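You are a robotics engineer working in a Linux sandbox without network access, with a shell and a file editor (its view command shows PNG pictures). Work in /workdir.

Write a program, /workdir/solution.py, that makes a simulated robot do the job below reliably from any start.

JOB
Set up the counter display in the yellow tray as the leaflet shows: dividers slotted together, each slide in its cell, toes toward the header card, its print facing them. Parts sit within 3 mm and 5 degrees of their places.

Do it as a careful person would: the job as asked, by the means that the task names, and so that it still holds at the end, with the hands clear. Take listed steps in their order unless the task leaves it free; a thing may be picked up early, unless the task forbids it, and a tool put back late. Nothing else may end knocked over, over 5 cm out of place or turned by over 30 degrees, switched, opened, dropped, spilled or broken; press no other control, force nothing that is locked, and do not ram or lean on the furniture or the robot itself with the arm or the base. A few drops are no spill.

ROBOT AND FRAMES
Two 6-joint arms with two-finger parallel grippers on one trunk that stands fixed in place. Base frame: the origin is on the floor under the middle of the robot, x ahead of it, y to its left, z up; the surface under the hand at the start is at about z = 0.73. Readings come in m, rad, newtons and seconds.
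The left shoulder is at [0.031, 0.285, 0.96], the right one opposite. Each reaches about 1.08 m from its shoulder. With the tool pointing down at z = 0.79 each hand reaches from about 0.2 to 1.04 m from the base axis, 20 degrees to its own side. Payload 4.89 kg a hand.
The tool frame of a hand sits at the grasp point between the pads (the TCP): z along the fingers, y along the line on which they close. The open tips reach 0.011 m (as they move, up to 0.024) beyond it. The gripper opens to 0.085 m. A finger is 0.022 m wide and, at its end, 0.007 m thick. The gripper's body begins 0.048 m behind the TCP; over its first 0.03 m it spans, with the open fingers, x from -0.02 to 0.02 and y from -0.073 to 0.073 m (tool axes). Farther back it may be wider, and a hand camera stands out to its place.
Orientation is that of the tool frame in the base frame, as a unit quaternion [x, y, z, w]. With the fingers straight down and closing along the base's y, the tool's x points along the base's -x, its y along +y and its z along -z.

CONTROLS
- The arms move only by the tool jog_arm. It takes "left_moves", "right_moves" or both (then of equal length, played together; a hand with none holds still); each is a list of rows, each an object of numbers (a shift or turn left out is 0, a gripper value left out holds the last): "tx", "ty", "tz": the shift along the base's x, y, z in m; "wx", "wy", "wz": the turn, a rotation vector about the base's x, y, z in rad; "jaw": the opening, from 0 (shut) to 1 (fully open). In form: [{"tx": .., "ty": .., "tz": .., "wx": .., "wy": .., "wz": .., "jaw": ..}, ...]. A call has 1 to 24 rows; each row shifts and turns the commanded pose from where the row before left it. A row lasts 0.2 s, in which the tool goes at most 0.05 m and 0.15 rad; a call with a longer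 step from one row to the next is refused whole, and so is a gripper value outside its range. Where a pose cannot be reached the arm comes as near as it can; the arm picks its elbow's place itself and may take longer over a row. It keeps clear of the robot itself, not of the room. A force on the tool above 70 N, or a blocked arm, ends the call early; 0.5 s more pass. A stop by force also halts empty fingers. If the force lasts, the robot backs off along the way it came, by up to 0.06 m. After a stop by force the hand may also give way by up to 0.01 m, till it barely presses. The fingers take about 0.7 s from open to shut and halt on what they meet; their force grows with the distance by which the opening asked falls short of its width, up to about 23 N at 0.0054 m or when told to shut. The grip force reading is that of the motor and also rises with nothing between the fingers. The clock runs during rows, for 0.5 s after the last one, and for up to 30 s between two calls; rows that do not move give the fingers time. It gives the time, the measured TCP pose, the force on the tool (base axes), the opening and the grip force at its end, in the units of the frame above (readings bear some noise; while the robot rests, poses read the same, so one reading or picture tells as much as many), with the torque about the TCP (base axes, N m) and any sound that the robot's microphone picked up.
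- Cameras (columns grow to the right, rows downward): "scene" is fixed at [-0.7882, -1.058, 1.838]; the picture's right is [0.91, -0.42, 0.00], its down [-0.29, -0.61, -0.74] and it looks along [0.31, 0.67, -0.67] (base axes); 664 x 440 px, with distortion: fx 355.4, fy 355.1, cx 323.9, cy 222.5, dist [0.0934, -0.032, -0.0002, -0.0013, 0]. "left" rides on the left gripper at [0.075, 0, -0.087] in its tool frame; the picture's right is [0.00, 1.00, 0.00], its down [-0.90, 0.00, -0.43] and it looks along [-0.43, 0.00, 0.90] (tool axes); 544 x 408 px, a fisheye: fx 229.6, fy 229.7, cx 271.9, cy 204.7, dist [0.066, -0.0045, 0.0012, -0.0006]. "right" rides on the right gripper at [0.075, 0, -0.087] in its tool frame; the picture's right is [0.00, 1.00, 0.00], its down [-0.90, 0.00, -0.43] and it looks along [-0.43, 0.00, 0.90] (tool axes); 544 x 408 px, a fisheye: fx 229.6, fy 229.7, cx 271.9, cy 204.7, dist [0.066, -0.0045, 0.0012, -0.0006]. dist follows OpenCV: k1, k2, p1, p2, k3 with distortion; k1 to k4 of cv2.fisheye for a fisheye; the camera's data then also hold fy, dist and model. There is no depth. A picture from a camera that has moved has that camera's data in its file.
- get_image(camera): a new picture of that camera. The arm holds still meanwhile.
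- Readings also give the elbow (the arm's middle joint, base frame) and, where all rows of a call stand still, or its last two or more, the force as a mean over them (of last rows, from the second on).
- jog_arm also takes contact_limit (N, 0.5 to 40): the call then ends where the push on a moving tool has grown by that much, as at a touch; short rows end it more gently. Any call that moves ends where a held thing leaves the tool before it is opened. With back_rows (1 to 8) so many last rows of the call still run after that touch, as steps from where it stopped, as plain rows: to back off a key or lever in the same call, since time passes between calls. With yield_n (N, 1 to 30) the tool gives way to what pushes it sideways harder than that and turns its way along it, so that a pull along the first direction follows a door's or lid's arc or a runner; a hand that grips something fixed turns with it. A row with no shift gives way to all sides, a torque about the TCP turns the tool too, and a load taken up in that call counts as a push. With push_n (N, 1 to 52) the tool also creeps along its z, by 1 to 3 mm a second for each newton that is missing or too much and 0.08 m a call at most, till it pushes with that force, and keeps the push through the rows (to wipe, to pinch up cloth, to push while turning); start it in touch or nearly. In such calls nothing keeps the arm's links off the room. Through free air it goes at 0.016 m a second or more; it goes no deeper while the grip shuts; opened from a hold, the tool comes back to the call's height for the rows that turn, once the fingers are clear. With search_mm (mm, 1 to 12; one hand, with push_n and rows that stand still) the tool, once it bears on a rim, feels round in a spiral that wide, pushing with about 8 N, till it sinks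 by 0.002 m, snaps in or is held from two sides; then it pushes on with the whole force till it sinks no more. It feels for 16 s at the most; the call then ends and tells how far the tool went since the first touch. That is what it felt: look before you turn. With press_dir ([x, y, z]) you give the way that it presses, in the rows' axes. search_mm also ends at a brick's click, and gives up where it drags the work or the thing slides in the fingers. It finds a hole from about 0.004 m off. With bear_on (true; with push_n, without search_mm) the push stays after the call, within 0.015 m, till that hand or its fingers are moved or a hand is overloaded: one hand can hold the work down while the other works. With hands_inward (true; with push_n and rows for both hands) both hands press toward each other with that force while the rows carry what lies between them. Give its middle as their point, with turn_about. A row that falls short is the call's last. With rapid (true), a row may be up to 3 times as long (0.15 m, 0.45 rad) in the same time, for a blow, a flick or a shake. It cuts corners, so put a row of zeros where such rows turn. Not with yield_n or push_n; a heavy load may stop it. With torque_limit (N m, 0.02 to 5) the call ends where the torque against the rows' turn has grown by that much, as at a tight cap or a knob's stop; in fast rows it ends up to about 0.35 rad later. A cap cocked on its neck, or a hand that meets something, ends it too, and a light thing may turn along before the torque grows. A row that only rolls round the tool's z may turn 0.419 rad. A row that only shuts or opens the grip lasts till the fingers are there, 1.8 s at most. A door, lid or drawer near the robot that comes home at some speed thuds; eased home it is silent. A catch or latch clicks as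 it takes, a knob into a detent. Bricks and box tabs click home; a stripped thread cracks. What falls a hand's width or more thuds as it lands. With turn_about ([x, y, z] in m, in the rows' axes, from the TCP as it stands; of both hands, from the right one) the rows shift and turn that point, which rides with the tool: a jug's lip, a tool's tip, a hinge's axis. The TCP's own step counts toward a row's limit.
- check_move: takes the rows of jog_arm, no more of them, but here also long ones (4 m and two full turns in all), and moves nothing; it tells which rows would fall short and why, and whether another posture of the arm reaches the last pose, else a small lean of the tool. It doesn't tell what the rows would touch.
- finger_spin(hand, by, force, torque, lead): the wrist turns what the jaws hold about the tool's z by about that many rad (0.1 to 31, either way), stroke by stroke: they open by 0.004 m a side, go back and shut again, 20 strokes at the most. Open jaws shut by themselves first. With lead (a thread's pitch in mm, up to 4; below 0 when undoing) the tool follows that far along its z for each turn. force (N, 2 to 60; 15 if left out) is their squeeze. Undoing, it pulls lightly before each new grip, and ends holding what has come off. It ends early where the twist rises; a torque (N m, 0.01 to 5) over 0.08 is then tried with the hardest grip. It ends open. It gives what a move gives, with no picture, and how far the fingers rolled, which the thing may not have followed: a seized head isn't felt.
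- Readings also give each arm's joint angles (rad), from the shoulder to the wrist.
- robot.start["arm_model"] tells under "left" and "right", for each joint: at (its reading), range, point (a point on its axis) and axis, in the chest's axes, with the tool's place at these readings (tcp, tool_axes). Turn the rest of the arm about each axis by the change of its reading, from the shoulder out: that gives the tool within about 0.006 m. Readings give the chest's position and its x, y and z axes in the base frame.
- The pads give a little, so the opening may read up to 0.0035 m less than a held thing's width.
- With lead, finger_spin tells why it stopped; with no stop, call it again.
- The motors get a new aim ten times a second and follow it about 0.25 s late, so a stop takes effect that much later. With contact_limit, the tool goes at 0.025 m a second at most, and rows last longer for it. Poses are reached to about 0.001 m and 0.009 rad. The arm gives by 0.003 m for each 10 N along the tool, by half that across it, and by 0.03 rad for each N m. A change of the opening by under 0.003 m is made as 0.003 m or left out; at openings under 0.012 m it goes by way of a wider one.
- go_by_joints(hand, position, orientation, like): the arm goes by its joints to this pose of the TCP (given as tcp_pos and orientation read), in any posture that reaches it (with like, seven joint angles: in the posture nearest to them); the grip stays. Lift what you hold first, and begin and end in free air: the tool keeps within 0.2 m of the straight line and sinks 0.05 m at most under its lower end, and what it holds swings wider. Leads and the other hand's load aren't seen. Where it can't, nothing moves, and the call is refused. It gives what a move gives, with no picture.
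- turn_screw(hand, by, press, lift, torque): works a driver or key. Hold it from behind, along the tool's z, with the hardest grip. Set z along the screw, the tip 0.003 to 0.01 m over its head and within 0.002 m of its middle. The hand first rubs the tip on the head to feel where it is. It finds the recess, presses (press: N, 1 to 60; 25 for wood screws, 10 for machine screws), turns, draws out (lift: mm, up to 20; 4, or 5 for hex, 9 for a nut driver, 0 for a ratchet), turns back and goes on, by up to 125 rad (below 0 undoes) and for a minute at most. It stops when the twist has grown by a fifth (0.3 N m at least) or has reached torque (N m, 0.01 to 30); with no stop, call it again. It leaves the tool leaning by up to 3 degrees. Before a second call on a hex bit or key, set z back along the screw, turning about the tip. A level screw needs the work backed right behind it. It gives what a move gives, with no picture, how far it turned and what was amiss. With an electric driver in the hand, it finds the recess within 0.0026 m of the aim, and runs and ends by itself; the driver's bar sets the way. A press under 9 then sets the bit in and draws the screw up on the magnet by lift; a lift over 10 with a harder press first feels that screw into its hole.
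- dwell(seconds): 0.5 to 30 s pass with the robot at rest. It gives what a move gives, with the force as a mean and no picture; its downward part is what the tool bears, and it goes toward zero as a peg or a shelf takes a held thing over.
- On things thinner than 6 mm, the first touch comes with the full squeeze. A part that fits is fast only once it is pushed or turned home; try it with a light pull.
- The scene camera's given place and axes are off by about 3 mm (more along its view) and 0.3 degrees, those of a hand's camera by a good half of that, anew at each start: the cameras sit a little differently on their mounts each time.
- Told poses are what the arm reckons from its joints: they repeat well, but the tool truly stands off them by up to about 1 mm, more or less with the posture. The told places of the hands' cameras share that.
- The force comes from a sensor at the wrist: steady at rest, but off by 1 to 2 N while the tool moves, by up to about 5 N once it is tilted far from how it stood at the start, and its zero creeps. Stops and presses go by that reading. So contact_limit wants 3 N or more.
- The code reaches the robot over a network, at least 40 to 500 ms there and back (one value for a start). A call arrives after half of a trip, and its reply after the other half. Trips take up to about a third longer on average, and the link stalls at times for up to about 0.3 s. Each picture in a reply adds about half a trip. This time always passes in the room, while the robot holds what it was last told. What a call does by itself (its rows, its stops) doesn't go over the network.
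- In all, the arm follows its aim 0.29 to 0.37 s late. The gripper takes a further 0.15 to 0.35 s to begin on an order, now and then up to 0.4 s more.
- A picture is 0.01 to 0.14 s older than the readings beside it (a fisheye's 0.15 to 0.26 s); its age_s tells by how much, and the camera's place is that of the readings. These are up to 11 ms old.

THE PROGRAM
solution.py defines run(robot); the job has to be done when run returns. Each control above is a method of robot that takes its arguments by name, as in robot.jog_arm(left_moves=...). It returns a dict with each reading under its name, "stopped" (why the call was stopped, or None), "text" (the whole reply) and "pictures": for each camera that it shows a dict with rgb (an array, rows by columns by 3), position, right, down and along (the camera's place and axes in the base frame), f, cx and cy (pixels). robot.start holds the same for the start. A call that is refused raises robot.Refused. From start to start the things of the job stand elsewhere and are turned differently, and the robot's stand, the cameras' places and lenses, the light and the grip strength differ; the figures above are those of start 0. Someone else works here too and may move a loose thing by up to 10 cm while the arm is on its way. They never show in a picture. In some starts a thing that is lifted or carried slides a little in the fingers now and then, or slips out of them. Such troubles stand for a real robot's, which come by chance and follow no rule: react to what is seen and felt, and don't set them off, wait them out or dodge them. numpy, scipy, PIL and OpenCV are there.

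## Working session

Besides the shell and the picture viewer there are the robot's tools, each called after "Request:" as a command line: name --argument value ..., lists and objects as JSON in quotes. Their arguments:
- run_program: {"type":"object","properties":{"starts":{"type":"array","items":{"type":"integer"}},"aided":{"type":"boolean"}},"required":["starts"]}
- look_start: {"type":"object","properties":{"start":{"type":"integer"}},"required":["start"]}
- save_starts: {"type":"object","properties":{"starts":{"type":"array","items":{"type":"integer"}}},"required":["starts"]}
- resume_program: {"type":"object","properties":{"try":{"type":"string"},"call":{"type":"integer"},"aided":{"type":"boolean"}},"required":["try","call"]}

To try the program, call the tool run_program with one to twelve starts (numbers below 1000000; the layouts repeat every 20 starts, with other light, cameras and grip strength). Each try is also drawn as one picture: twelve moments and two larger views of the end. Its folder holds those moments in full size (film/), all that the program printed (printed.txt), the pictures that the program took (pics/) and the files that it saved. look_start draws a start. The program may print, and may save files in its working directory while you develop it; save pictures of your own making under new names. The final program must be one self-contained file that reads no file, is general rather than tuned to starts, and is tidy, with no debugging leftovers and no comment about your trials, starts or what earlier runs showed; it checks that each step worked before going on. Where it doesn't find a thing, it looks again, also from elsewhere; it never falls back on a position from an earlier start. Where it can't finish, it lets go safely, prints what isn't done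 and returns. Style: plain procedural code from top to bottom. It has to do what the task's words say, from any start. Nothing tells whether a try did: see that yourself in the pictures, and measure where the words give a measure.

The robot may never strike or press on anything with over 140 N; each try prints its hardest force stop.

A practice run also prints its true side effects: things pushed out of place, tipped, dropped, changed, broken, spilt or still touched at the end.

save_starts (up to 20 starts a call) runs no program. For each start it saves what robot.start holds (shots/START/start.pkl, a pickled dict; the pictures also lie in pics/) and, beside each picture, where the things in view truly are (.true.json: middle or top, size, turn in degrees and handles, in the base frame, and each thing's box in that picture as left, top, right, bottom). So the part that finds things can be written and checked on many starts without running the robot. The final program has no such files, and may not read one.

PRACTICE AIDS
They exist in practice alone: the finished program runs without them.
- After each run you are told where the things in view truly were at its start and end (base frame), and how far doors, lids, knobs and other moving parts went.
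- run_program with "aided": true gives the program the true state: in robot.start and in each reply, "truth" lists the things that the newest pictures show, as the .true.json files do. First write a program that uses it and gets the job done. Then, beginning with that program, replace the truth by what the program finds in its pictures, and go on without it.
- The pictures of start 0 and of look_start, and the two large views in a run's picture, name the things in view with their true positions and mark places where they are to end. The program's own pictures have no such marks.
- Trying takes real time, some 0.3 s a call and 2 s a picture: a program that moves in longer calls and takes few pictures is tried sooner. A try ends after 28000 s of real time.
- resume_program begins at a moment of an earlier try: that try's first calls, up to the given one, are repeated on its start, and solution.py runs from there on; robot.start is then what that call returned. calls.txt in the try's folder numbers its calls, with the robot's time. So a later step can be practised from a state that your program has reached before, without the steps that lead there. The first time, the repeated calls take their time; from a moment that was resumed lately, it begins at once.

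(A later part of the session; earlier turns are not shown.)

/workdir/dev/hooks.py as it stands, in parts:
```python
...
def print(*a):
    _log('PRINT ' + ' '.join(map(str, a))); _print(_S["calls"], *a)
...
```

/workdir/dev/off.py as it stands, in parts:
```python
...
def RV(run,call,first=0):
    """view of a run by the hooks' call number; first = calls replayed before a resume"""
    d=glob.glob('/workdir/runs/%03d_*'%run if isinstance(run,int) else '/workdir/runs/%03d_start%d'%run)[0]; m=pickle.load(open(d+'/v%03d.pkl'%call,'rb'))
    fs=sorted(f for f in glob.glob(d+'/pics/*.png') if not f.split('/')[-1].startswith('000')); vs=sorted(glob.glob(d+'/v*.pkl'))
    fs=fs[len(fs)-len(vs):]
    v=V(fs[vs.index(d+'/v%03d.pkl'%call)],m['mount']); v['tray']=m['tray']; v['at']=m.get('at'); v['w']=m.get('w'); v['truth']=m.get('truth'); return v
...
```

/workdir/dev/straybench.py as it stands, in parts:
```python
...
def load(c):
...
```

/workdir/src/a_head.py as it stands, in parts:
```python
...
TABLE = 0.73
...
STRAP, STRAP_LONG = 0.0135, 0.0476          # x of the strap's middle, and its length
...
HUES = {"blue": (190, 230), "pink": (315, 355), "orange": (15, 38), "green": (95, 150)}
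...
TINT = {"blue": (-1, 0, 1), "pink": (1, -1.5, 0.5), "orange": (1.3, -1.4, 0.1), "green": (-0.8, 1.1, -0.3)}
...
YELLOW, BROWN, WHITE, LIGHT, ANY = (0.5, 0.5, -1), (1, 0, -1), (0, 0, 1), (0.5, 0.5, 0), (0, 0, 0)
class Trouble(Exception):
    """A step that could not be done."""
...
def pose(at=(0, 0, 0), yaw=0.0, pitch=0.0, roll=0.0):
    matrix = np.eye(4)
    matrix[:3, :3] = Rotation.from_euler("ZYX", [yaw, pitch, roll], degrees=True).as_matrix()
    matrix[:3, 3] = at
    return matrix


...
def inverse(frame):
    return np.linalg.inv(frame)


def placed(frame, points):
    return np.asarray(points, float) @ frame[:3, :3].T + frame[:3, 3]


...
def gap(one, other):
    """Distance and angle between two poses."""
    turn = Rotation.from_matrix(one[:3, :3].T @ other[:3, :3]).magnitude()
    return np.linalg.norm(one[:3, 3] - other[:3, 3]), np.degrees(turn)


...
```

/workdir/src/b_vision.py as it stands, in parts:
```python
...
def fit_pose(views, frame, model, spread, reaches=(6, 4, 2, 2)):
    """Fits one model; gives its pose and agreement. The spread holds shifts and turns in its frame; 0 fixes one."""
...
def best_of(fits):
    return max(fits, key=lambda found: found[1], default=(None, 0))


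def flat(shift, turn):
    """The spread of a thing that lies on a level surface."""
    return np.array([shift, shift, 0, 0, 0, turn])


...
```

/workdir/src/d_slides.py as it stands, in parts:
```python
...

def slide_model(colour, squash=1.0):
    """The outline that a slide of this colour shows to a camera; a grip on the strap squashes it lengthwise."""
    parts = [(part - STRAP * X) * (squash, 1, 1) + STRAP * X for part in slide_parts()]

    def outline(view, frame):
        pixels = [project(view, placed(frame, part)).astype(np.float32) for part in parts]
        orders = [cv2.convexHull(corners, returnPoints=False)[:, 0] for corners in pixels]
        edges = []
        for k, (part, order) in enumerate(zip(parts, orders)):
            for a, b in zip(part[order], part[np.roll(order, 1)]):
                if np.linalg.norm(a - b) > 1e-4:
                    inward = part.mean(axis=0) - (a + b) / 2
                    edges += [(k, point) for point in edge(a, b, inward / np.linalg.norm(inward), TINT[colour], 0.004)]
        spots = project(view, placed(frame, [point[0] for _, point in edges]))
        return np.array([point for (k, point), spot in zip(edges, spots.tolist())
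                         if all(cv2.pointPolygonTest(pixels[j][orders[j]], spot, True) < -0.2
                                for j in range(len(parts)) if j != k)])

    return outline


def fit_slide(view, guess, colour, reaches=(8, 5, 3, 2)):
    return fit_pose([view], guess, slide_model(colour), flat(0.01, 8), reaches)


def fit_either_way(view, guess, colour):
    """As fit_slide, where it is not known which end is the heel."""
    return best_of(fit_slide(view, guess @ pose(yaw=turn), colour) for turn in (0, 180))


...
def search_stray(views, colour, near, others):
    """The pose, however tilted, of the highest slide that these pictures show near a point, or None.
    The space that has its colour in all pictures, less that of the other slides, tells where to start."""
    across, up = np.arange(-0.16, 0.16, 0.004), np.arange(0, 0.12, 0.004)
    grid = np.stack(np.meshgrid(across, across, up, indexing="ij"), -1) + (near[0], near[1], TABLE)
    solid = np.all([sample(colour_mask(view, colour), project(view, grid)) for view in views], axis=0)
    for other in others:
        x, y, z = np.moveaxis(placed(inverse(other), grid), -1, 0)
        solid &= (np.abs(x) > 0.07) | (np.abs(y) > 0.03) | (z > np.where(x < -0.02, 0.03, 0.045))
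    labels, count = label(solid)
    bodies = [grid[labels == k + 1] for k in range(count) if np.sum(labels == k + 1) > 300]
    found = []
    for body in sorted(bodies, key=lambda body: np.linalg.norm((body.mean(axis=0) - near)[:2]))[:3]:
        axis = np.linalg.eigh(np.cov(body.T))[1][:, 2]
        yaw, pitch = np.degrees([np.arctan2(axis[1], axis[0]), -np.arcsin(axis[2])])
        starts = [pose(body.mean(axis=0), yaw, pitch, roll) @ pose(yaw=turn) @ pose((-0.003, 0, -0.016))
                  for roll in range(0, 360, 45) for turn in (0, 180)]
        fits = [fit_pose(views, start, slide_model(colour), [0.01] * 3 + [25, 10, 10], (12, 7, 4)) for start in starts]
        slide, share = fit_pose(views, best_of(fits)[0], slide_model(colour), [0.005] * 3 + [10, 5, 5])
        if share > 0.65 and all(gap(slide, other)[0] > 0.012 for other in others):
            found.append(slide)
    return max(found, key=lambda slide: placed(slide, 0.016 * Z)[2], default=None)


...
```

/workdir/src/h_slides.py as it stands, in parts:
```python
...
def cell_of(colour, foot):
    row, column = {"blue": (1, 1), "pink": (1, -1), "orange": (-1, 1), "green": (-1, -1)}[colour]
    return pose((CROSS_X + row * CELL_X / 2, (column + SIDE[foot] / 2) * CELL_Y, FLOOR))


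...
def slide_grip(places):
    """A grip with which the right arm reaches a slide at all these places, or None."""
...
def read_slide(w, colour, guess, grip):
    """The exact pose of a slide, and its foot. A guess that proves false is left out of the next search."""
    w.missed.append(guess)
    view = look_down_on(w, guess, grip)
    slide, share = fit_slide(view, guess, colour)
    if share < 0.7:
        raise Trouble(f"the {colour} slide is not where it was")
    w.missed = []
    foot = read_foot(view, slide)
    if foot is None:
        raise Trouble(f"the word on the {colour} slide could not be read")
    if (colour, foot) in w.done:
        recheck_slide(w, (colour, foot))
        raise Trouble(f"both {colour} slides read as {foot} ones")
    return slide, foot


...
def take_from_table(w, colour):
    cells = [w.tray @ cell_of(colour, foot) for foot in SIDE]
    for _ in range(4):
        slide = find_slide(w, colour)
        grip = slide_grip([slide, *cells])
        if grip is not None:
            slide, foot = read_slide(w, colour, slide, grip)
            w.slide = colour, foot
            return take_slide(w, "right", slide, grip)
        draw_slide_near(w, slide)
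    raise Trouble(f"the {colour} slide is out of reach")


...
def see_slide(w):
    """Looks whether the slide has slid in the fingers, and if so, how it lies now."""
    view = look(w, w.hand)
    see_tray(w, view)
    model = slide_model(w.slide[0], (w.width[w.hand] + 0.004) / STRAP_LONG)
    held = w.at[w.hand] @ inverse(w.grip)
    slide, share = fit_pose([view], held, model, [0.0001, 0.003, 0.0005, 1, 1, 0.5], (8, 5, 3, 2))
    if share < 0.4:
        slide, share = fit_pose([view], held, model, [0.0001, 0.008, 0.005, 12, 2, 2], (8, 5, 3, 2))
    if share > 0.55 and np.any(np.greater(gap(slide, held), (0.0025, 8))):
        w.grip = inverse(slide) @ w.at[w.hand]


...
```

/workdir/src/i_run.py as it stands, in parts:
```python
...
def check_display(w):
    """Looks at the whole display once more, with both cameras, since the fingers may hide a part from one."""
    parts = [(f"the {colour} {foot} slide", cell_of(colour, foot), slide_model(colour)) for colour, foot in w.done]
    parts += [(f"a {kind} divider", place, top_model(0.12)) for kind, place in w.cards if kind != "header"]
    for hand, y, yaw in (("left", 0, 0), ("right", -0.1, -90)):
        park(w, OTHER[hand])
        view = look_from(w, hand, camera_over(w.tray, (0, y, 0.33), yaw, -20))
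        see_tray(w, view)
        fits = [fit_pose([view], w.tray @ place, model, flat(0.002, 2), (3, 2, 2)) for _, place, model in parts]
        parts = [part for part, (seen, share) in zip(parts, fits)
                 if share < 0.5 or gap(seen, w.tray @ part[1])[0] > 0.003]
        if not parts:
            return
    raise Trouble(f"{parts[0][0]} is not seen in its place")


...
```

View /tmp/o.png

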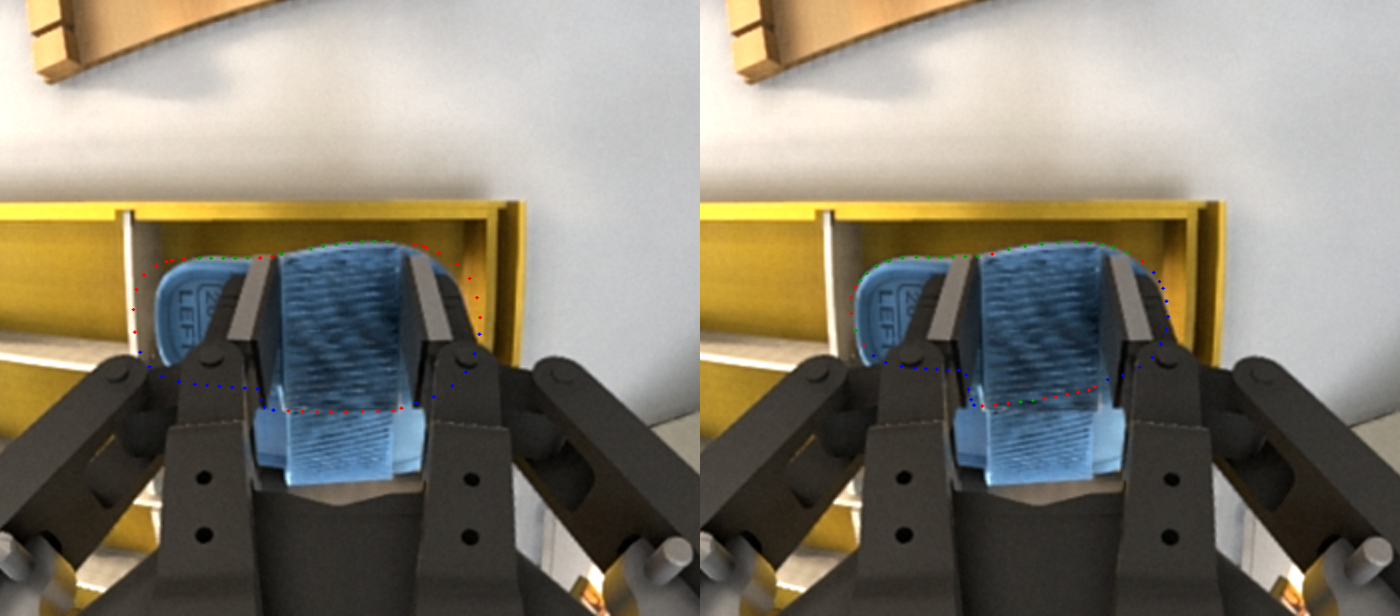

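```bash
cd /workdir && grep -h "^ *[0-9]* *[0-9]* see_slide.*: fit" runs/032*/log.txt | sed 's/.* sh/sh/' | awk '{print $1}' | sort | uniq -c | awk '{printf "%s:%s ",$2,$1}'; echo; cat > /tmp/a.py <<'E'
exec(open('/workdir/dev/off.py').read())
import re
rows=[]
for d in sorted(glob.glob('/workdir/runs/032_*')):
    st=int(d.split('start')[1])
    for l in open(d+'/log.txt'):
        if 'see_slide<' in l and 'LOOK' in l:
            c=int(l.split()[0]); v=RV((32,st),c); w=SimpleNamespace(**v['w'])
            held = w.at[w.hand] @ inverse(w.grip)
            t=min(v['truth'],key=lambda t:np.linalg.norm(np.array(t['centre'])-placed(held,0.022*Z)))
            out=[]
            for sq in (0.70,0.74,0.78,0.82,0.86,0.9):
                s,sh=fit_pose([v], held, slide_model(w.slide[0],sq), [0.0001, 0.003, 0.0005, 1, 1, 0.5], (8, 5, 3, 2)); out.append(sh)
            print(st,c,w.slide,'w%.1f'%(w.width[w.hand]*1000),'d',np.round(1000*(np.array(t['centre'])-placed(held,0.022*Z))),'t',t['tilt'],np.round(out,2))
E
python3 /tmp/a.py
```

```text
sh0.19:1 sh0.24:1 sh0.33:3 sh0.34:3 sh0.35:3 sh0.36:4 sh0.37:1 sh0.38:2 sh0.41:2 sh0.42:2 sh0.43:2 sh0.44:3 sh0.45:3 sh0.46:3 sh0.47:2 sh0.48:1 sh0.49:1 sh0.50:4 sh0.51:3 sh0.53:4 sh0.54:4 sh0.55:2 sh0.56:3 sh0.57:7 sh0.58:2 sh0.59:4 sh0.60:5 sh0.61:2 sh0.62:4 sh0.63:6 sh0.64:4 sh0.65:3 sh0.66:2 sh0.67:1 sh0.71:2 sh0.72:1 sh0.76:2 sh0.80:1 
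400 135 ('blue', 'right') w34.7 d [ 1.  0. -0.] t 2 [0.72 0.92 0.69 0.63 0.65 0.63]
400 155 ('blue', 'left') w34.7 d [ 1. -0. -2.] t 1 [0.59 0.61 0.34 0.32 0.38 0.35]
400 209 ('pink', 'left') w34.7 d [ 1. -0. -0.] t 1 [0.81 0.79 0.62 0.55 0.6  0.51]
400 229 ('pink', 'right') w35.1 d [0. 1. 0.] t 2 [0.48 0.87 0.57 0.5  0.43 0.45]
400 246 ('orange', 'left') w34.7 d [ 1. -0.  0.] t 1 [0.62 0.66 0.52 0.48 0.43 0.49]
400 266 ('orange', 'right') w34.7 d [1. 0. 0.] t 2 [0.49 0.82 0.67 0.5  0.51 0.52]
400 282 ('green', 'right') w34.7 d [1. 1. 0.] t 2 [0.64 0.92 0.58 0.55 0.56 0.51]
400 325 ('green', 'left') w34.7 d [ 1. -0.  0.] t 1 [0.53 0.63 0.31 0.31 0.31 0.28]
401 165 ('blue', 'left') w34.9 d [ 1. -0.  0.] t 1 [0.82 0.82 0.7  0.62 0.56 0.55]
401 181 ('blue', 'right') w34.9 d [1. 1. 0.] t 2 [0.82 0.97 0.77 0.67 0.68 0.54]
401 197 ('pink', 'left') w34.6 d [ 1. -0. -1.] t 1 [0.73 0.69 0.57 0.52 0.59 0.51]
401 217 ('pink', 'right') w34.6 d [ 1.  0. -0.] t 2 [0.85 1.   0.72 0.59 0.54 0.52]
401 234 ('orange', 'left') w34.6 d [-1.  1. -3.] t 3 [0.33 0.31 0.44 0.27 0.27 0.29]
401 263 ('orange', 'right') w34.9 d [ 2.  0. -0.] t 2 [0.73 0.84 0.68 0.57 0.53 0.57]
401 279 ('green', 'right') w34.6 d [ 1.  0. -0.] t 1 [0.81 0.86 0.71 0.61 0.54 0.55]
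401 304 ('green', 'left') w34.6 d [1. 1. 0.] t 2 [0.49 0.54 0.35 0.33 0.32 0.33]
402 149 ('blue', 'right') w35.2 d [ 1. -1. -1.] t 1 [0.56 0.75 0.74 0.71 0.66 0.53]
402 169 ('blue', 'left') w35.2 d [ 1.  1. -2.] t 1 [0.72 0.68 0.51 0.53 0.56 0.47]
402 185 ('pink', 'left') w35.2 d [ 1. -2. -0.] t 1 [0.77 0.75 0.65 0.62 0.56 0.53]
402 205 ('pink', 'right') w35.2 d [ 0. -0. -0.] t 1 [0.57 0.86 0.63 0.59 0.54 0.59]
402 222 ('orange', 'left') w35.2 d [ 1. -2. -1.] t 1 [0.6  0.58 0.53 0.54 0.5  0.53]
402 242 ('orange', 'right') w34.8 d [ 1. -0.  0.] t 1 [0.63 0.59 0.59 0.49 0.5  0.51]
402 267 ('green', 'right') w35.2 d [ 1. -1. -0.] t 1 [0.58 0.69 0.63 0.62 0.55 0.44]
402 287 ('green', 'left') w35.2 d [ 1. -0. -1.] t 2 [0.51 0.6  0.32 0.33 0.36 0.35]
403 129 ('blue', 'right') w36.0 d [ 1. -0.  1.] t 1 [0.6  0.84 0.81 0.77 0.69 0.65]
403 149 ('blue', 'left') w36.0 d [ 1.  1. -0.] t 1 [0.59 0.72 0.47 0.41 0.37 0.4 ]
403 165 ('pink', 'left') w36.0 d [ 0.  1. -1.] t 1 [0.78 0.94 0.69 0.59 0.57 0.55]
403 185 ('pink', 'right') w36.0 d [0. 1. 0.] t 1 [0.47 0.83 0.79 0.64 0.58 0.44]
403 202 ('orange', 'left') w36.0 d [ 0.  1. -0.] t 1 [0.66 0.76 0.53 0.45 0.47 0.48]
403 231 ('orange', 'right') w36.0 d [0. 1. 1.] t 1 [0.54 0.88 0.77 0.62 0.58 0.59]
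403 247 ('green', 'right') w36.0 d [-0.  1.  0.] t 2 [0.68 0.89 0.8  0.63 0.6  0.57]
403 267 ('green', 'left') w36.0 d [1. 0. 0.] t 1 [0.56 0.66 0.43 0.41 0.34 0.33]
404 134 ('blue', 'right') w34.0 d [0. 2. 0.] t 2 [0.73 0.83 0.71 0.65 0.66 0.59]
404 154 ('blue', 'left') w34.4 d [1. 1. 0.] t 2 [0.68 0.65 0.49 0.5  0.5  0.45]
404 170 ('pink', 'left') w34.0 d [ 1.  1. -1.] t 1 [0.84 0.68 0.58 0.56 0.58 0.5 ]
404 190 ('pink', 'right') w34.0 d [ 1.  2. -1.] t 2 [0.81 0.85 0.63 0.55 0.56 0.56]
404 207 ('orange', 'left') w34.0 d [ 2.  2. -0.] t 2 [0.73 0.63 0.52 0.48 0.53 0.59]
404 227 ('orange', 'right') w34.4 d [1. 2. 1.] t 1 [0.6  0.82 0.59 0.44 0.45 0.47]
404 252 ('green', 'right') w34.0 d [ 1.  2. -0.] t 2 [0.84 0.77 0.62 0.48 0.52 0.5 ]
404 277 ('green', 'left') w33.6 d [ 1.  1. -1.] t 1 [0.65 0.44 0.37 0.34 0.36 0.36]
406 140 ('blue', 'left') w35.5 d [ 1.  1. -0.] t 1 [0.76 0.92 0.69 0.6  0.62 0.57]
406 156 ('blue', 'right') w35.5 d [ 2.  0. -0.] t 2 [0.7  0.92 0.75 0.67 0.64 0.58]
406 174 ('pink', 'left') w35.2 d [ 1. -0.  0.] t 2 [0.75 0.89 0.69 0.55 0.53 0.55]
406 194 ('pink', 'right') w35.2 d [ 1.  2. -1.] t 1 [0.71 0.97 0.75 0.63 0.59 0.48]
406 211 ('orange', 'left') w35.2 d [ 1.  0. -0.] t 1 [0.74 0.72 0.58 0.5  0.49 0.55]
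406 231 ('orange', 'right') w35.2 d [ 1. -1. -0.] t 2 [0.73 0.92 0.68 0.61 0.58 0.6 ]
406 247 ('green', 'right') w35.2 d [ 1.  0. -0.] t 2 [0.75 0.94 0.75 0.66 0.51 0.49]
406 267 ('green', 'left') w35.5 d [ 2.  1. -1.] t 1 [0.56 0.69 0.44 0.33 0.34 0.37]
407 166 ('blue', 'right') w34.7 d [ 1. -0.  1.] t 2 [0.67 0.84 0.71 0.62 0.66 0.56]
407 223 ('blue', 'left') w35.2 d [ 0.  1. -0.] t 1 [0.65 0.67 0.46 0.5  0.51 0.44]
407 241 ('pink', 'left') w34.4 d [ 1.  1. -2.] t 1 [0.81 0.78 0.63 0.54 0.55 0.5 ]
407 270 ('pink', 'right') w35.2 d [ 1. -0.  0.] t 2 [0.72 0.92 0.68 0.63 0.57 0.48]
407 287 ('orange', 'left') w35.2 d [1. 1. 1.] t 2 [0.65 0.72 0.46 0.42 0.44 0.44]
407 307 ('orange', 'right') w35.2 d [ 1.  1. -0.] t 2 [0.66 0.92 0.78 0.56 0.52 0.58]
407 323 ('green', 'right') w35.5 d [1. 1. 0.] t 2 [0.69 0.86 0.81 0.68 0.6  0.57]
407 343 ('green', 'left') w34.7 d [ 0.  1. -1.] t 1 [0.54 0.5  0.36 0.34 0.38 0.3 ]
412 277 ('blue', 'right') w34.7 d [ 1.  0. -0.] t 2 [0.68 0.82 0.73 0.79 0.64 0.66]
412 306 ('blue', 'left') w34.5 d [-0.  1. -3.] t 3 [0.23 0.42 0.19 0.14 0.23 0.2 ]
412 331 ('pink', 'left') w35.2 d [ 1. -0. -1.] t 0 [0.86 0.75 0.63 0.66 0.62 0.51]
412 351 ('pink', 'right') w34.7 d [ 1.  0. -1.] t 2 [0.62 0.74 0.69 0.68 0.5  0.55]
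412 419 ('orange', 'right') w34.5 d [ 1.  1. -1.] t 1 [0.67 0.54 0.53 0.48 0.48 0.36]
412 540 ('orange', 'left') w34.7 d [ 0.  1. -0.] t 1 [0.55 0.54 0.38 0.36 0.38 0.33]
412 556 ('green', 'left') w34.7 d [0. 1. 0.] t 1 [0.76 0.74 0.6  0.57 0.57 0.53]
412 583 ('green', 'right') w34.5 d [ 1.  0. -2.] t 1 [0.51 0.63 0.48 0.39 0.36 0.33]
413 147 ('blue', 'right') w34.6 d [-2.  3. -1.] t 2 [0.76 0.71 0.62 0.57 0.55 0.58]
413 167 ('blue', 'left') w34.9 d [-2.  1. -1.] t 1 [0.82 0.65 0.56 0.44 0.5  0.46]
413 185 ('pink', 'left') w33.8 d [-2.  2. -2.] t 2 [0.74 0.92 0.7  0.6  0.52 0.5 ]
413 216 ('pink', 'right') w34.6 d [-2.  1. -1.] t 1 [0.57 0.43 0.35 0.33 0.39 0.33]
413 235 ('orange', 'left') w34.6 d [-2.  2. -0.] t 2 [0.82 0.91 0.64 0.55 0.53 0.5 ]
413 255 ('orange', 'right') w34.9 d [-3.  1. -1.] t 0 [0.65 0.39 0.3  0.32 0.36 0.41]
413 273 ('green', 'right') w33.8 d [-2.  3. -1.] t 2 [0.61 0.78 0.6  0.52 0.47 0.57]
413 309 ('green', 'left') w33.8 d [-2.  2. -2.] t 1 [0.71 0.94 0.69 0.62 0.55 0.55]
415 132 ('blue', 'left') w35.2 d [ 1. -0. -1.] t 1 [0.75 0.94 0.63 0.59 0.64 0.6 ]
415 148 ('blue', 'right') w35.5 d [ 1. -0. -0.] t 2 [0.63 0.89 0.77 0.72 0.63 0.56]
415 166 ('pink', 'left') w35.5 d [1. 0. 0.] t 2 [0.74 0.86 0.66 0.55 0.57 0.52]
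415 186 ('pink', 'right') w34.8 d [ 2.  0. -1.] t 1 [0.7  0.65 0.59 0.57 0.54 0.53]
415 203 ('orange', 'left') w35.5 d [ 2. -0.  1.] t 1 [0.69 0.85 0.61 0.53 0.56 0.58]
415 223 ('orange', 'right') w35.2 d [1. 0. 0.] t 1 [0.62 0.89 0.74 0.56 0.57 0.57]
415 239 ('green', 'right') w35.2 d [ 1. -0.  1.] t 1 [0.72 0.75 0.7  0.61 0.56 0.56]
415 282 ('green', 'left') w35.5 d [ 1. -0.  0.] t 2 [0.51 0.66 0.42 0.38 0.34 0.35]
419 147 ('blue', 'right') w35.0 d [ 1.  1. -1.] t 1 [0.76 0.92 0.75 0.64 0.56 0.56]
419 167 ('blue', 'left') w34.6 d [ 1.  1. -0.] t 1 [0.47 0.58 0.41 0.43 0.44 0.37]
419 183 ('pink', 'left') w34.6 d [ 1.  1. -1.] t 1 [0.75 0.77 0.56 0.51 0.48 0.53]
419 221 ('pink', 'right') w34.6 d [1. 2. 0.] t 1 [0.72 0.95 0.68 0.64 0.52 0.5 ]
419 256 ('orange', 'left') w34.6 d [ 0.  4. -2.] t 1 [0.49 0.73 0.47 0.53 0.47 0.53]
419 306 ('orange', 'right') w35.0 d [ 1.  1. -0.] t 2 [0.67 0.88 0.69 0.58 0.55 0.55]
419 322 ('green', 'right') w34.6 d [ 1.  2. -0.] t 2 [0.68 0.84 0.69 0.48 0.52 0.44]
419 351 ('green', 'left') w34.6 d [ 1.  1. -1.] t 2 [0.39 0.5  0.32 0.36 0.32 0.31]
```

```bash
cd /workdir && cat > /tmp/a.py <<'E'
exec(open('/workdir/dev/off.py').read())
from multiprocessing import Pool
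jobs=[]
for d in sorted(glob.glob('/workdir/runs/032_*')):
    st=int(d.split('start')[1])
    for l in open(d+'/log.txt'):
        if 'see_slide<' in l and 'LOOK' in l: jobs.append((st,int(l.split()[0])))
def job(a):
    st,c=a; v=RV((32,st),c); w=SimpleNamespace(**v['w'])
    held = w.at[w.hand] @ inverse(w.grip)
    t=min(v['truth'],key=lambda t:np.linalg.norm(np.array(t['centre'])-placed(held,0.022*Z)))
    out=[]
    for off in (-0.0004,0,0.0004,0.0008):
        model=slide_model(w.slide[0],(w.width[w.hand]+off)/STRAP_LONG)
        s,sh=fit_pose([v], held, model, [0.0001, 0.003, 0.0005, 1, 1, 0.5], (8, 5, 3, 2))
        s2,sh2=fit_pose([v], held, model, [0.0001, 0.008, 0.005, 12, 2, 2], (8, 5, 3, 2))
        out.append((sh,*gap(s,held),sh2,*gap(s2,held)))
    return out
R=np.array(Pool(8).map(job,jobs))
for k in range(4):
    r=R[:,k]; print('share pct',np.percentile(r[:,0],[0,5,25,50]).round(2),'d',(np.percentile(r[:,1],[50,90,100])*1000).round(1),'| sh2',np.percentile(r[:,3],[0,5,25,50]).round(2),(np.percentile(r[:,4],[50,90,100])*1000).round(1),np.percentile(r[:,5],[50,90,100]).round(1))
for j,r in zip(jobs,R[:,1]):
    if r[0]<0.55 or r[1]>0.0025: print(j,r.round(4))
E
nproc; python3 /tmp/a.py
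```

```text
2
share pct [0.29 0.49 0.69 0.83] d [1.6 2.4 4.7] | sh2 [0.51 0.61 0.71 0.84] [1.9 3.4 5.3] [3.  5.2 7.6]
share pct [0.3  0.49 0.69 0.83] d [1.5 2.4 4.7] | sh2 [0.41 0.59 0.7  0.84] [2.1 4.  9.4] [ 2.9  5.  10.8]
share pct [0.28 0.49 0.63 0.77] d [1.5 2.3 4.4] | sh2 [0.53 0.58 0.68 0.83] [2.5 4.7 8.3] [ 3.1  5.9 11.1]
share pct [0.28 0.43 0.63 0.71] d [1.5 2.4 4.4] | sh2 [0.5  0.59 0.66 0.79] [2.9 5.9 9.9] [ 3.3  6.7 11.4]
(401, 234) [0.3    0.0024 0.6987 0.4146 0.0094 4.4257]
(402, 169) [0.6842 0.0029 2.2336 0.6944 0.0047 5.3478]
(407, 343) [0.5278 0.0025 0.8655 0.6216 0.0026 1.8382]
(412, 306) [0.3947 0.0047 1.0466 0.6    0.0043 6.2576]
(412, 419) [0.4737 0.0015 0.3252 0.525  0.006  3.321 ]
(413, 147) [0.8333 0.0028 0.8989 0.8333 0.0028 1.26  ]
(413, 185) [0.8421 0.0025 1.6125 0.8462 0.0029 2.602 ]
(413, 255) [ 0.4048  0.0011  1.2065  0.6154  0.0067 10.7928]
(413, 273) [0.6053 0.0038 1.3038 0.8108 0.0045 3.5809]
(419, 256) [0.7727 0.0043 2.2859 0.7907 0.0044 3.2834]
(419, 351) [0.4615 0.0024 1.1944 0.5263 0.0034 1.6403]
```

```bash
cd /workdir && sed -i 's|model = slide_model(w.slide\[0\], (w.width\[w.hand\] + 0.004) / STRAP_LONG)|model = slide_model(w.slide[0], w.width[w.hand] / STRAP_LONG)|' src/h_slides.py && cat > /tmp/a.py <<'E'
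exec(open('/workdir/dev/off.py').read())
from multiprocessing import Pool
import re
jobs=[]
for d in sorted(glob.glob('/workdir/runs/03[0-2]_*'))+sorted(glob.glob('/workdir/runs/02[5-9]_*')):
    st=int(d.split('start')[1]); run=int(d.split('/')[-1][:3])
    if not os.path.exists(d+'/log.txt'): continue
    col=None
    for l in open(d+'/log.txt'):
        m=re.search(r"set_pair \('(\w+)'",l)
        if m: col=m.group(1)
        m=re.search(r'read_slide<.*: fit \[(\S+) (\S+) \S+\] y(\S+)',l)
        if m and col: jobs.append((run,st,int(l.split()[0]),col,*map(float,m.groups())))
def job(a):
    run,st,c,col,x,y,yaw=a
    try: v=RV((run,st),c)
    except Exception as e: return None
    g=pose((x/1000+0.002,y/1000-0.002,TABLE),yaw+1); out=[]
    keep=TINT[col]
    for mix in (keep,ANY,BROWN if col=='orange' else keep):
        TINT[col]=mix
        s,sh=fit_slide(v,g,col); s2,sh2=fit_slide(v,g@pose(yaw=180),col)
        out.append((sh,sh2,s[0,3],s[1,3]))
    TINT[col]=keep
    return out
R=Pool(2).map(job,jobs)
pickle.dump((jobs,R),open('/tmp/r.pkl','wb'))
for col in HUES:
    r=np.array([x for j,x in zip(jobs,R) if x is not None and j[3]==col])
    print(col,len(r))
    for k in range(3): print('  ',np.percentile(r[:,k,:2].max(1),[0,3,10,25,50]).round(2),'wrong way',np.percentile(r[:,k,:2].min(1),[50,90,100]).round(2),'shift',np.percentile(1000*np.hypot(*(r[:,k,2:]-r[:,0,2:]).T),[50,90,97]).round(1))
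for j,r in zip(jobs,R):
    if r is not None and max(r[0][:2])<0.8: print(j,np.array(r)[:,:2].round(2).tolist())
E
time python3 /tmp/a.py
```

```text
blue 47
   [0.12 0.92 0.94 0.96 0.97] wrong way [0.28 0.34 0.39] shift [0. 0. 0.]
   [0.11 0.73 0.77 0.85 0.9 ] wrong way [0.52 0.58 0.65] shift [0.2 1.1 2.1]
   [0.12 0.92 0.94 0.96 0.97] wrong way [0.28 0.34 0.39] shift [0. 0. 0.]
pink 46
   [0.79 0.89 0.91 0.94 0.97] wrong way [0.27 0.32 0.44] shift [0. 0. 0.]
   [0.47 0.75 0.81 0.87 0.89] wrong way [0.52 0.61 0.67] shift [0.3 0.9 2.2]
   [0.79 0.89 0.91 0.94 0.97] wrong way [0.27 0.32 0.44] shift [0. 0. 0.]
orange 55
   [0.02 0.09 0.57 0.84 0.92] wrong way [0.29 0.36 0.44] shift [0. 0. 0.]
   [0.27 0.39 0.67 0.92 0.95] wrong way [0.49 0.59 0.69] shift [0.2 3.4 5.3]
   [0.03 0.05 0.51 0.93 0.97] wrong way [0.31 0.38 0.42] shift [0.2 2.7 3.2]
green 40
   [0.   0.91 0.94 0.97 0.98] wrong way [0.26 0.29 0.33] shift [0. 0. 0.]
   [0.   0.54 0.68 0.73 0.83] wrong way [0.53 0.61 0.63] shift [1.  2.2 2.6]
   [0.   0.91 0.94 0.97 0.98] wrong way [0.26 0.29 0.33] shift [0. 0. 0.]
(32, 412, 326, 'pink', 791.4, -362.6, 3.0) [[0.79, 0.39], [0.87, 0.44], [0.79, 0.39]]
(32, 412, 371, 'orange', 635.8, -395.2, -2.1) [[0.62, 0.4], [0.94, 0.56], [0.94, 0.42]]
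(32, 412, 383, 'orange', 780.4, -117.6, -1.6) [[0.72, 0.29], [0.95, 0.42], [0.92, 0.34]]
(32, 412, 402, 'orange', 636.1, -395.5, -2.2) [[0.54, 0.36], [1.0, 0.44], [0.97, 0.38]]
(32, 412, 414, 'orange', 779.0, -116.8, -3.0) [[0.79, 0.3], [0.92, 0.49], [0.9, 0.26]]
(32, 412, 430, 'orange', 636.0, -394.5, -2.0) [[0.53, 0.44], [0.95, 0.48], [0.98, 0.39]]
(32, 412, 482, 'orange', 636.4, -395.6, -1.8) [[0.68, 0.28], [1.0, 0.46], [0.95, 0.33]]
(32, 412, 534, 'orange', 635.7, -394.7, -3.1) [[0.74, 0.34], [1.0, 0.41], [0.95, 0.34]]
(32, 419, 289, 'orange', 891.0, -121.2, -6.2) [[0.21, 0.21], [0.27, 0.18], [0.23, 0.24]]
(28, 410, 288, 'green', 645.3, -189.9, 2.9) [[0.0, 0.0], [0.0, 0.0], [0.0, 0.0]]
(28, 412, 149, 'blue', 587.7, -276.8, -3.4) [[0.06, 0.12], [0.11, 0.11], [0.06, 0.12]]
(28, 413, 274, 'orange', 331.2, -773.2, -144.6) [[0.11, 0.06], [0.39, 0.54], [0.07, 0.05]]
(28, 413, 326, 'orange', 336.0, -774.9, -142.9) [[0.05, 0.03], [0.46, 0.42], [0.03, 0.02]]
(28, 419, 455, 'orange', 339.3, -770.3, 27.5) [[0.02, 0.02], [0.23, 0.28], [0.03, 0.02]]
real	0m20.783s
user	0m39.765s
sys	0m0.495s
```

```bash
cd /workdir && python3 - <<'E'
import re
def sub(f,a,b):
    s=open(f).read(); assert s.count(a)==1,(f,a,s.count(a)); open(f,'w').write(s.replace(a,b))
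d='src/d_slides.py'
sub(d,'''def slide_model(colour, squash=1.0):
    """The outline that a slide of this colour shows to a camera; a grip on the strap squashes it lengthwise."""''',
'''def slide_model(tint, squash=1.0):
    """The outline that a slide of this tint shows to a camera; a grip on the strap squashes it lengthwise."""''')
sub(d,'inward / np.linalg.norm(inward), TINT[colour], 0.004)]','inward / np.linalg.norm(inward), tint, 0.004)]')
sub(d,'''    return fit_pose([view], guess, slide_model(colour), flat(0.01, 8), reaches)


def fit_either_way(view, guess, colour):
    """As fit_slide, where it is not known which end is the heel."""
    return best_of(fit_slide(view, guess @ pose(yaw=turn), colour) for turn in (0, 180))
''','''    return fit_pose([view], guess, slide_model(TINT[colour]), flat(0.01, 8), reaches)


def fit_either_way(view, guess, colour):
    """As fit_slide, where it is not known which end is the heel. On a bright table an orange rim looks yellow."""
    tints = [TINT[colour]] + [YELLOW] * (colour == "orange")
    return best_of(fit_pose([view], guess @ pose(yaw=turn), slide_model(tint), flat(0.01, 8), (8, 5, 3, 2))
                   for turn in (0, 180) for tint in tints)
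''')
sub(d,'''    found = []
    for body in sorted''','''    found, model = [], slide_model(TINT[colour])
    for body in sorted''')
sub(d,'start, slide_model(colour), [0.01]','start, model, [0.01]')
sub(d,'best_of(fits)[0], slide_model(colour), [0.005]','best_of(fits)[0], model, [0.005]')
h='src/h_slides.py'
sub(h,'slide_model(w.slide[0], w.width','slide_model(TINT[w.slide[0]], w.width')
sub(h,'''    slide, share = fit_slide(view, guess, colour)
    if share < 0.7:
        raise Trouble(f"the {colour} slide is not where it was")''','''    slide, share = fit_either_way(view, guess, colour)
    if share < 0.7:
        raise Trouble(f"the {colour} slide is not where it was")''')
sub(h,'''            slide, foot = read_slide(w, colour, slide, grip)
            w.slide = colour, foot
''','''            slide, foot = read_slide(w, colour, slide, grip)
            grip = slide_grip([slide, *cells])
        if grip is not None:
            w.slide = colour, foot
''')
sub('src/i_run.py','cell_of(colour, foot), slide_model(colour)) for colour, foot in w.done]','cell_of(colour, foot), slide_model(TINT[colour]))\n             for colour, foot in w.done]')
E
grep -n "slide_model" src/*.py dev/*.py | cut -c1-150
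cat > /tmp/a.py <<'E'
exec(open('/workdir/dev/off.py').read())
jobs,_=pickle.load(open('/tmp/r.pkl','rb'))
for run,st,c,col,x,y,yaw in jobs:
    if col!='orange': continue
    try: v=RV((run,st),c)
    except Exception: continue
    g=pose((x/1000+0.002,y/1000-0.002,TABLE),yaw+1); out=[]
    T=[t for t in v['truth'] or [] if t['name'].startswith('orange') and np.hypot(t['centre'][0]-x/1000,t['centre'][1]-y/1000)<0.02]
    for mix in (TINT[col],BROWN,YELLOW):
        s,sh=best_of(fit_pose([v],g@pose(yaw=t),slide_model(mix),flat(0.01,8),(8,5,3,2)) for t in (0,180))
        out.append('%.2f'%sh+(' (%.1f %.1f)'%tuple(1000*(s[:2,3]-T[0]['centre'][:2])) if T else ''))
    print(run,st,c,' | '.join(out))
E
python3 /tmp/a.py
```

```text
src/d_slides.py:17:def slide_model(tint, squash=1.0):
src/d_slides.py:39:    return fit_pose([view], guess, slide_model(TINT[colour]), flat(0.01, 8), reaches)
src/d_slides.py:45:    return best_of(fit_pose([view], guess @ pose(yaw=turn), slide_model(tint), flat(0.01, 8), (8, 5, 3, 2))
src/d_slides.py:90:    found, model = [], slide_model(TINT[colour])
src/h_slides.py:154:    model = slide_model(TINT[w.slide[0]], w.width[w.hand] / STRAP_LONG)
src/i_run.py:7:    parts = [(f"the {colour} {foot} slide", cell_of(colour, foot), slide_model(TINT[colour]))
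32 400 240 0.97 (-0.3 -0.0) | 0.98 (-0.1 -0.0) | 0.98 (-0.1 -0.0)
32 400 261 0.94 (-0.1 -0.1) | 0.95 (-0.0 -0.0) | 0.97 (0.0 -0.0)
32 401 228 0.92 (-0.8 0.5) | 0.97 (-0.4 0.5) | 0.97 (-0.3 0.5)
32 401 258 0.89 (-1.3 -0.1) | 0.97 (-1.1 -0.1) | 0.97 (-1.0 -0.1)
32 402 216 0.87 (0.7 1.9) | 0.94 (0.7 1.7) | 0.98 (0.9 1.6)
32 402 237 0.90 (1.1 0.5) | 0.97 (1.1 0.5) | 0.97 (1.1 0.5)
32 403 196 0.97 (0.4 -0.5) | 0.98 (0.6 -0.5) | 0.97 (0.6 -0.5)
32 403 226 0.94 (0.6 -0.7) | 0.97 (0.8 -0.6) | 0.97 (0.8 -0.6)
32 404 201 1.00 (-0.5 -0.5) | 1.00 (-0.5 -0.5) | 1.00 (-0.5 -0.5)
32 404 222 0.95 (-0.4 -1.7) | 0.95 (-0.3 -1.7) | 0.95 (-0.3 -1.6)
32 406 205 0.95 (-0.1 0.6) | 0.97 (0.1 0.6) | 0.97 (0.1 0.6)
32 406 226 0.95 (-0.5 0.3) | 0.95 (-0.6 0.3) | 0.95 (-0.5 0.3)
32 407 281 0.97 (0.2 -1.0) | 0.98 (0.3 -1.0) | 0.98 (0.3 -1.1)
32 407 302 0.94 (-0.2 0.3) | 0.98 (-0.0 0.3) | 0.98 (0.0 0.3)
32 412 371 0.62 (2.8 -0.2) | 0.94 (0.1 0.6) | 1.00 (0.3 0.5)
32 412 383 0.72 (-1.6 -0.6) | 0.92 (0.1 -0.4) | 0.98 (0.2 -0.4)
32 412 402 0.54 (3.1 -0.5) | 0.97 (0.5 0.2) | 1.00 (0.5 0.2)
32 412 414 0.79 (2.8 0.2) | 0.90 (0.4 0.2) | 0.92 (0.6 0.2)
32 412 430 0.53 (2.8 -0.2) | 0.98 (0.6 0.5) | 0.98 (0.5 0.5)
32 412 441 0.84 (-0.8 -0.7) | 0.23 (1.3 5.5) | 0.28 (0.4 3.8)
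32 412 482 0.68 (3.4 -0.6) | 0.95 (0.5 0.5) | 1.00 (0.6 0.4)
32 412 493 0.81 (-0.7 -0.6) | 0.25 (2.5 5.1) | 0.33 (0.2 3.7)
32 412 534 0.74 (2.8 0.2) | 0.95 (-0.0 0.4) | 0.98 (0.1 0.3)
32 413 229 0.98 (0.7 -1.3) | 0.98 (0.8 -1.2) | 0.98 (0.8 -1.2)
32 413 249 0.90 (0.4 -1.2) | 0.90 (0.2 -1.3) | 0.90 (0.3 -1.2)
32 415 197 0.97 (1.2 0.6) | 0.95 (0.9 0.6) | 0.95 (0.9 0.6)
32 415 218 0.97 (0.0 -0.3) | 0.95 (0.1 -0.3) | 0.95 (0.1 -0.3)
32 419 250 0.92 (-1.4 -0.6) | 0.97 (-1.2 -0.7) | 0.97 (-1.2 -0.7)
32 419 289 0.21 | 0.24 | 0.25
32 419 301 0.84 (-2.4 -0.6) | 0.92 (-1.8 -0.5) | 0.95 (-1.6 -0.5)
28 405 256 0.92 (-1.7 0.6) | 0.98 (-1.4 0.6) | 0.98 (-1.3 0.6)
28 405 276 0.88 (-1.2 0.5) | 0.88 (-1.1 0.4) | 0.88 (-1.1 0.4)
28 408 207 0.90 (0.8 0.0) | 0.98 (0.6 0.0) | 0.98 (0.6 0.1)
28 408 228 0.95 (0.3 0.6) | 0.95 (0.4 0.6) | 0.97 (0.4 0.6)
28 409 215 0.92 (-0.2 -0.8) | 0.97 (-0.3 -0.8) | 0.97 (-0.3 -0.8)
28 409 236 0.93 (-1.0 -0.6) | 0.98 (-0.7 -0.6) | 0.97 (-0.7 -0.6)
28 410 235 0.98 (0.9 -0.7) | 0.98 (0.8 -0.6) | 0.98 (0.7 -0.6)
28 410 256 0.95 (-0.0 -0.2) | 0.95 (0.1 -0.2) | 0.94 (0.1 -0.1)
28 411 212 0.98 (-0.8 -0.2) | 0.98 (-0.6 -0.2) | 0.98 (-0.6 -0.3)
28 411 233 0.97 (-0.5 -0.7) | 0.97 (-0.4 -0.7) | 0.95 (-0.3 -0.7)
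28 413 257 0.98 (0.6 -1.1) | 0.98 (0.5 -1.1) | 0.98 (0.5 -1.1)
28 413 274 0.11 | 0.07 | 0.02
28 413 285 0.95 (0.1 -1.3) | 0.92 (-0.4 -1.3) | 0.97 (-0.2 -1.3)
28 413 307 0.95 (0.6 -1.0) | 0.97 (0.6 -1.0) | 0.98 (0.6 -1.0)
28 413 326 0.05 | 0.03 | 0.00
28 413 337 0.95 (0.8 -0.9) | 0.89 (0.9 -0.9) | 0.83 (1.2 -0.9)
28 413 359 0.98 (0.1 -1.2) | 0.95 (0.2 -1.2) | 0.94 (0.2 -1.2)
28 414 287 0.98 (-0.7 -0.3) | 0.98 (-0.7 -0.3) | 0.98 (-0.7 -0.3)
28 417 222 0.98 (-0.4 0.3) | 0.98 (-0.5 0.3) | 0.98 (-0.5 0.2)
28 417 244 0.91 (-0.3 -0.1) | 0.94 (-0.3 -0.1) | 0.98 (-0.3 -0.1)
28 418 216 0.97 (0.3 -0.1) | 0.97 (0.1 -0.0) | 0.97 (0.1 -0.0)
28 418 237 0.90 (-0.9 0.3) | 0.97 (-0.7 0.3) | 0.98 (-0.7 0.4)
28 419 405 0.92 (-1.5 -0.3) | 0.98 (-1.1 -0.5) | 0.98 (-1.1 -0.5)
28 419 455 0.02 | 0.03 | 0.03
28 419 467 0.80 (-0.3 -0.7) | 0.92 (-0.8 -0.7) | 0.97 (-0.8 -0.7)
```

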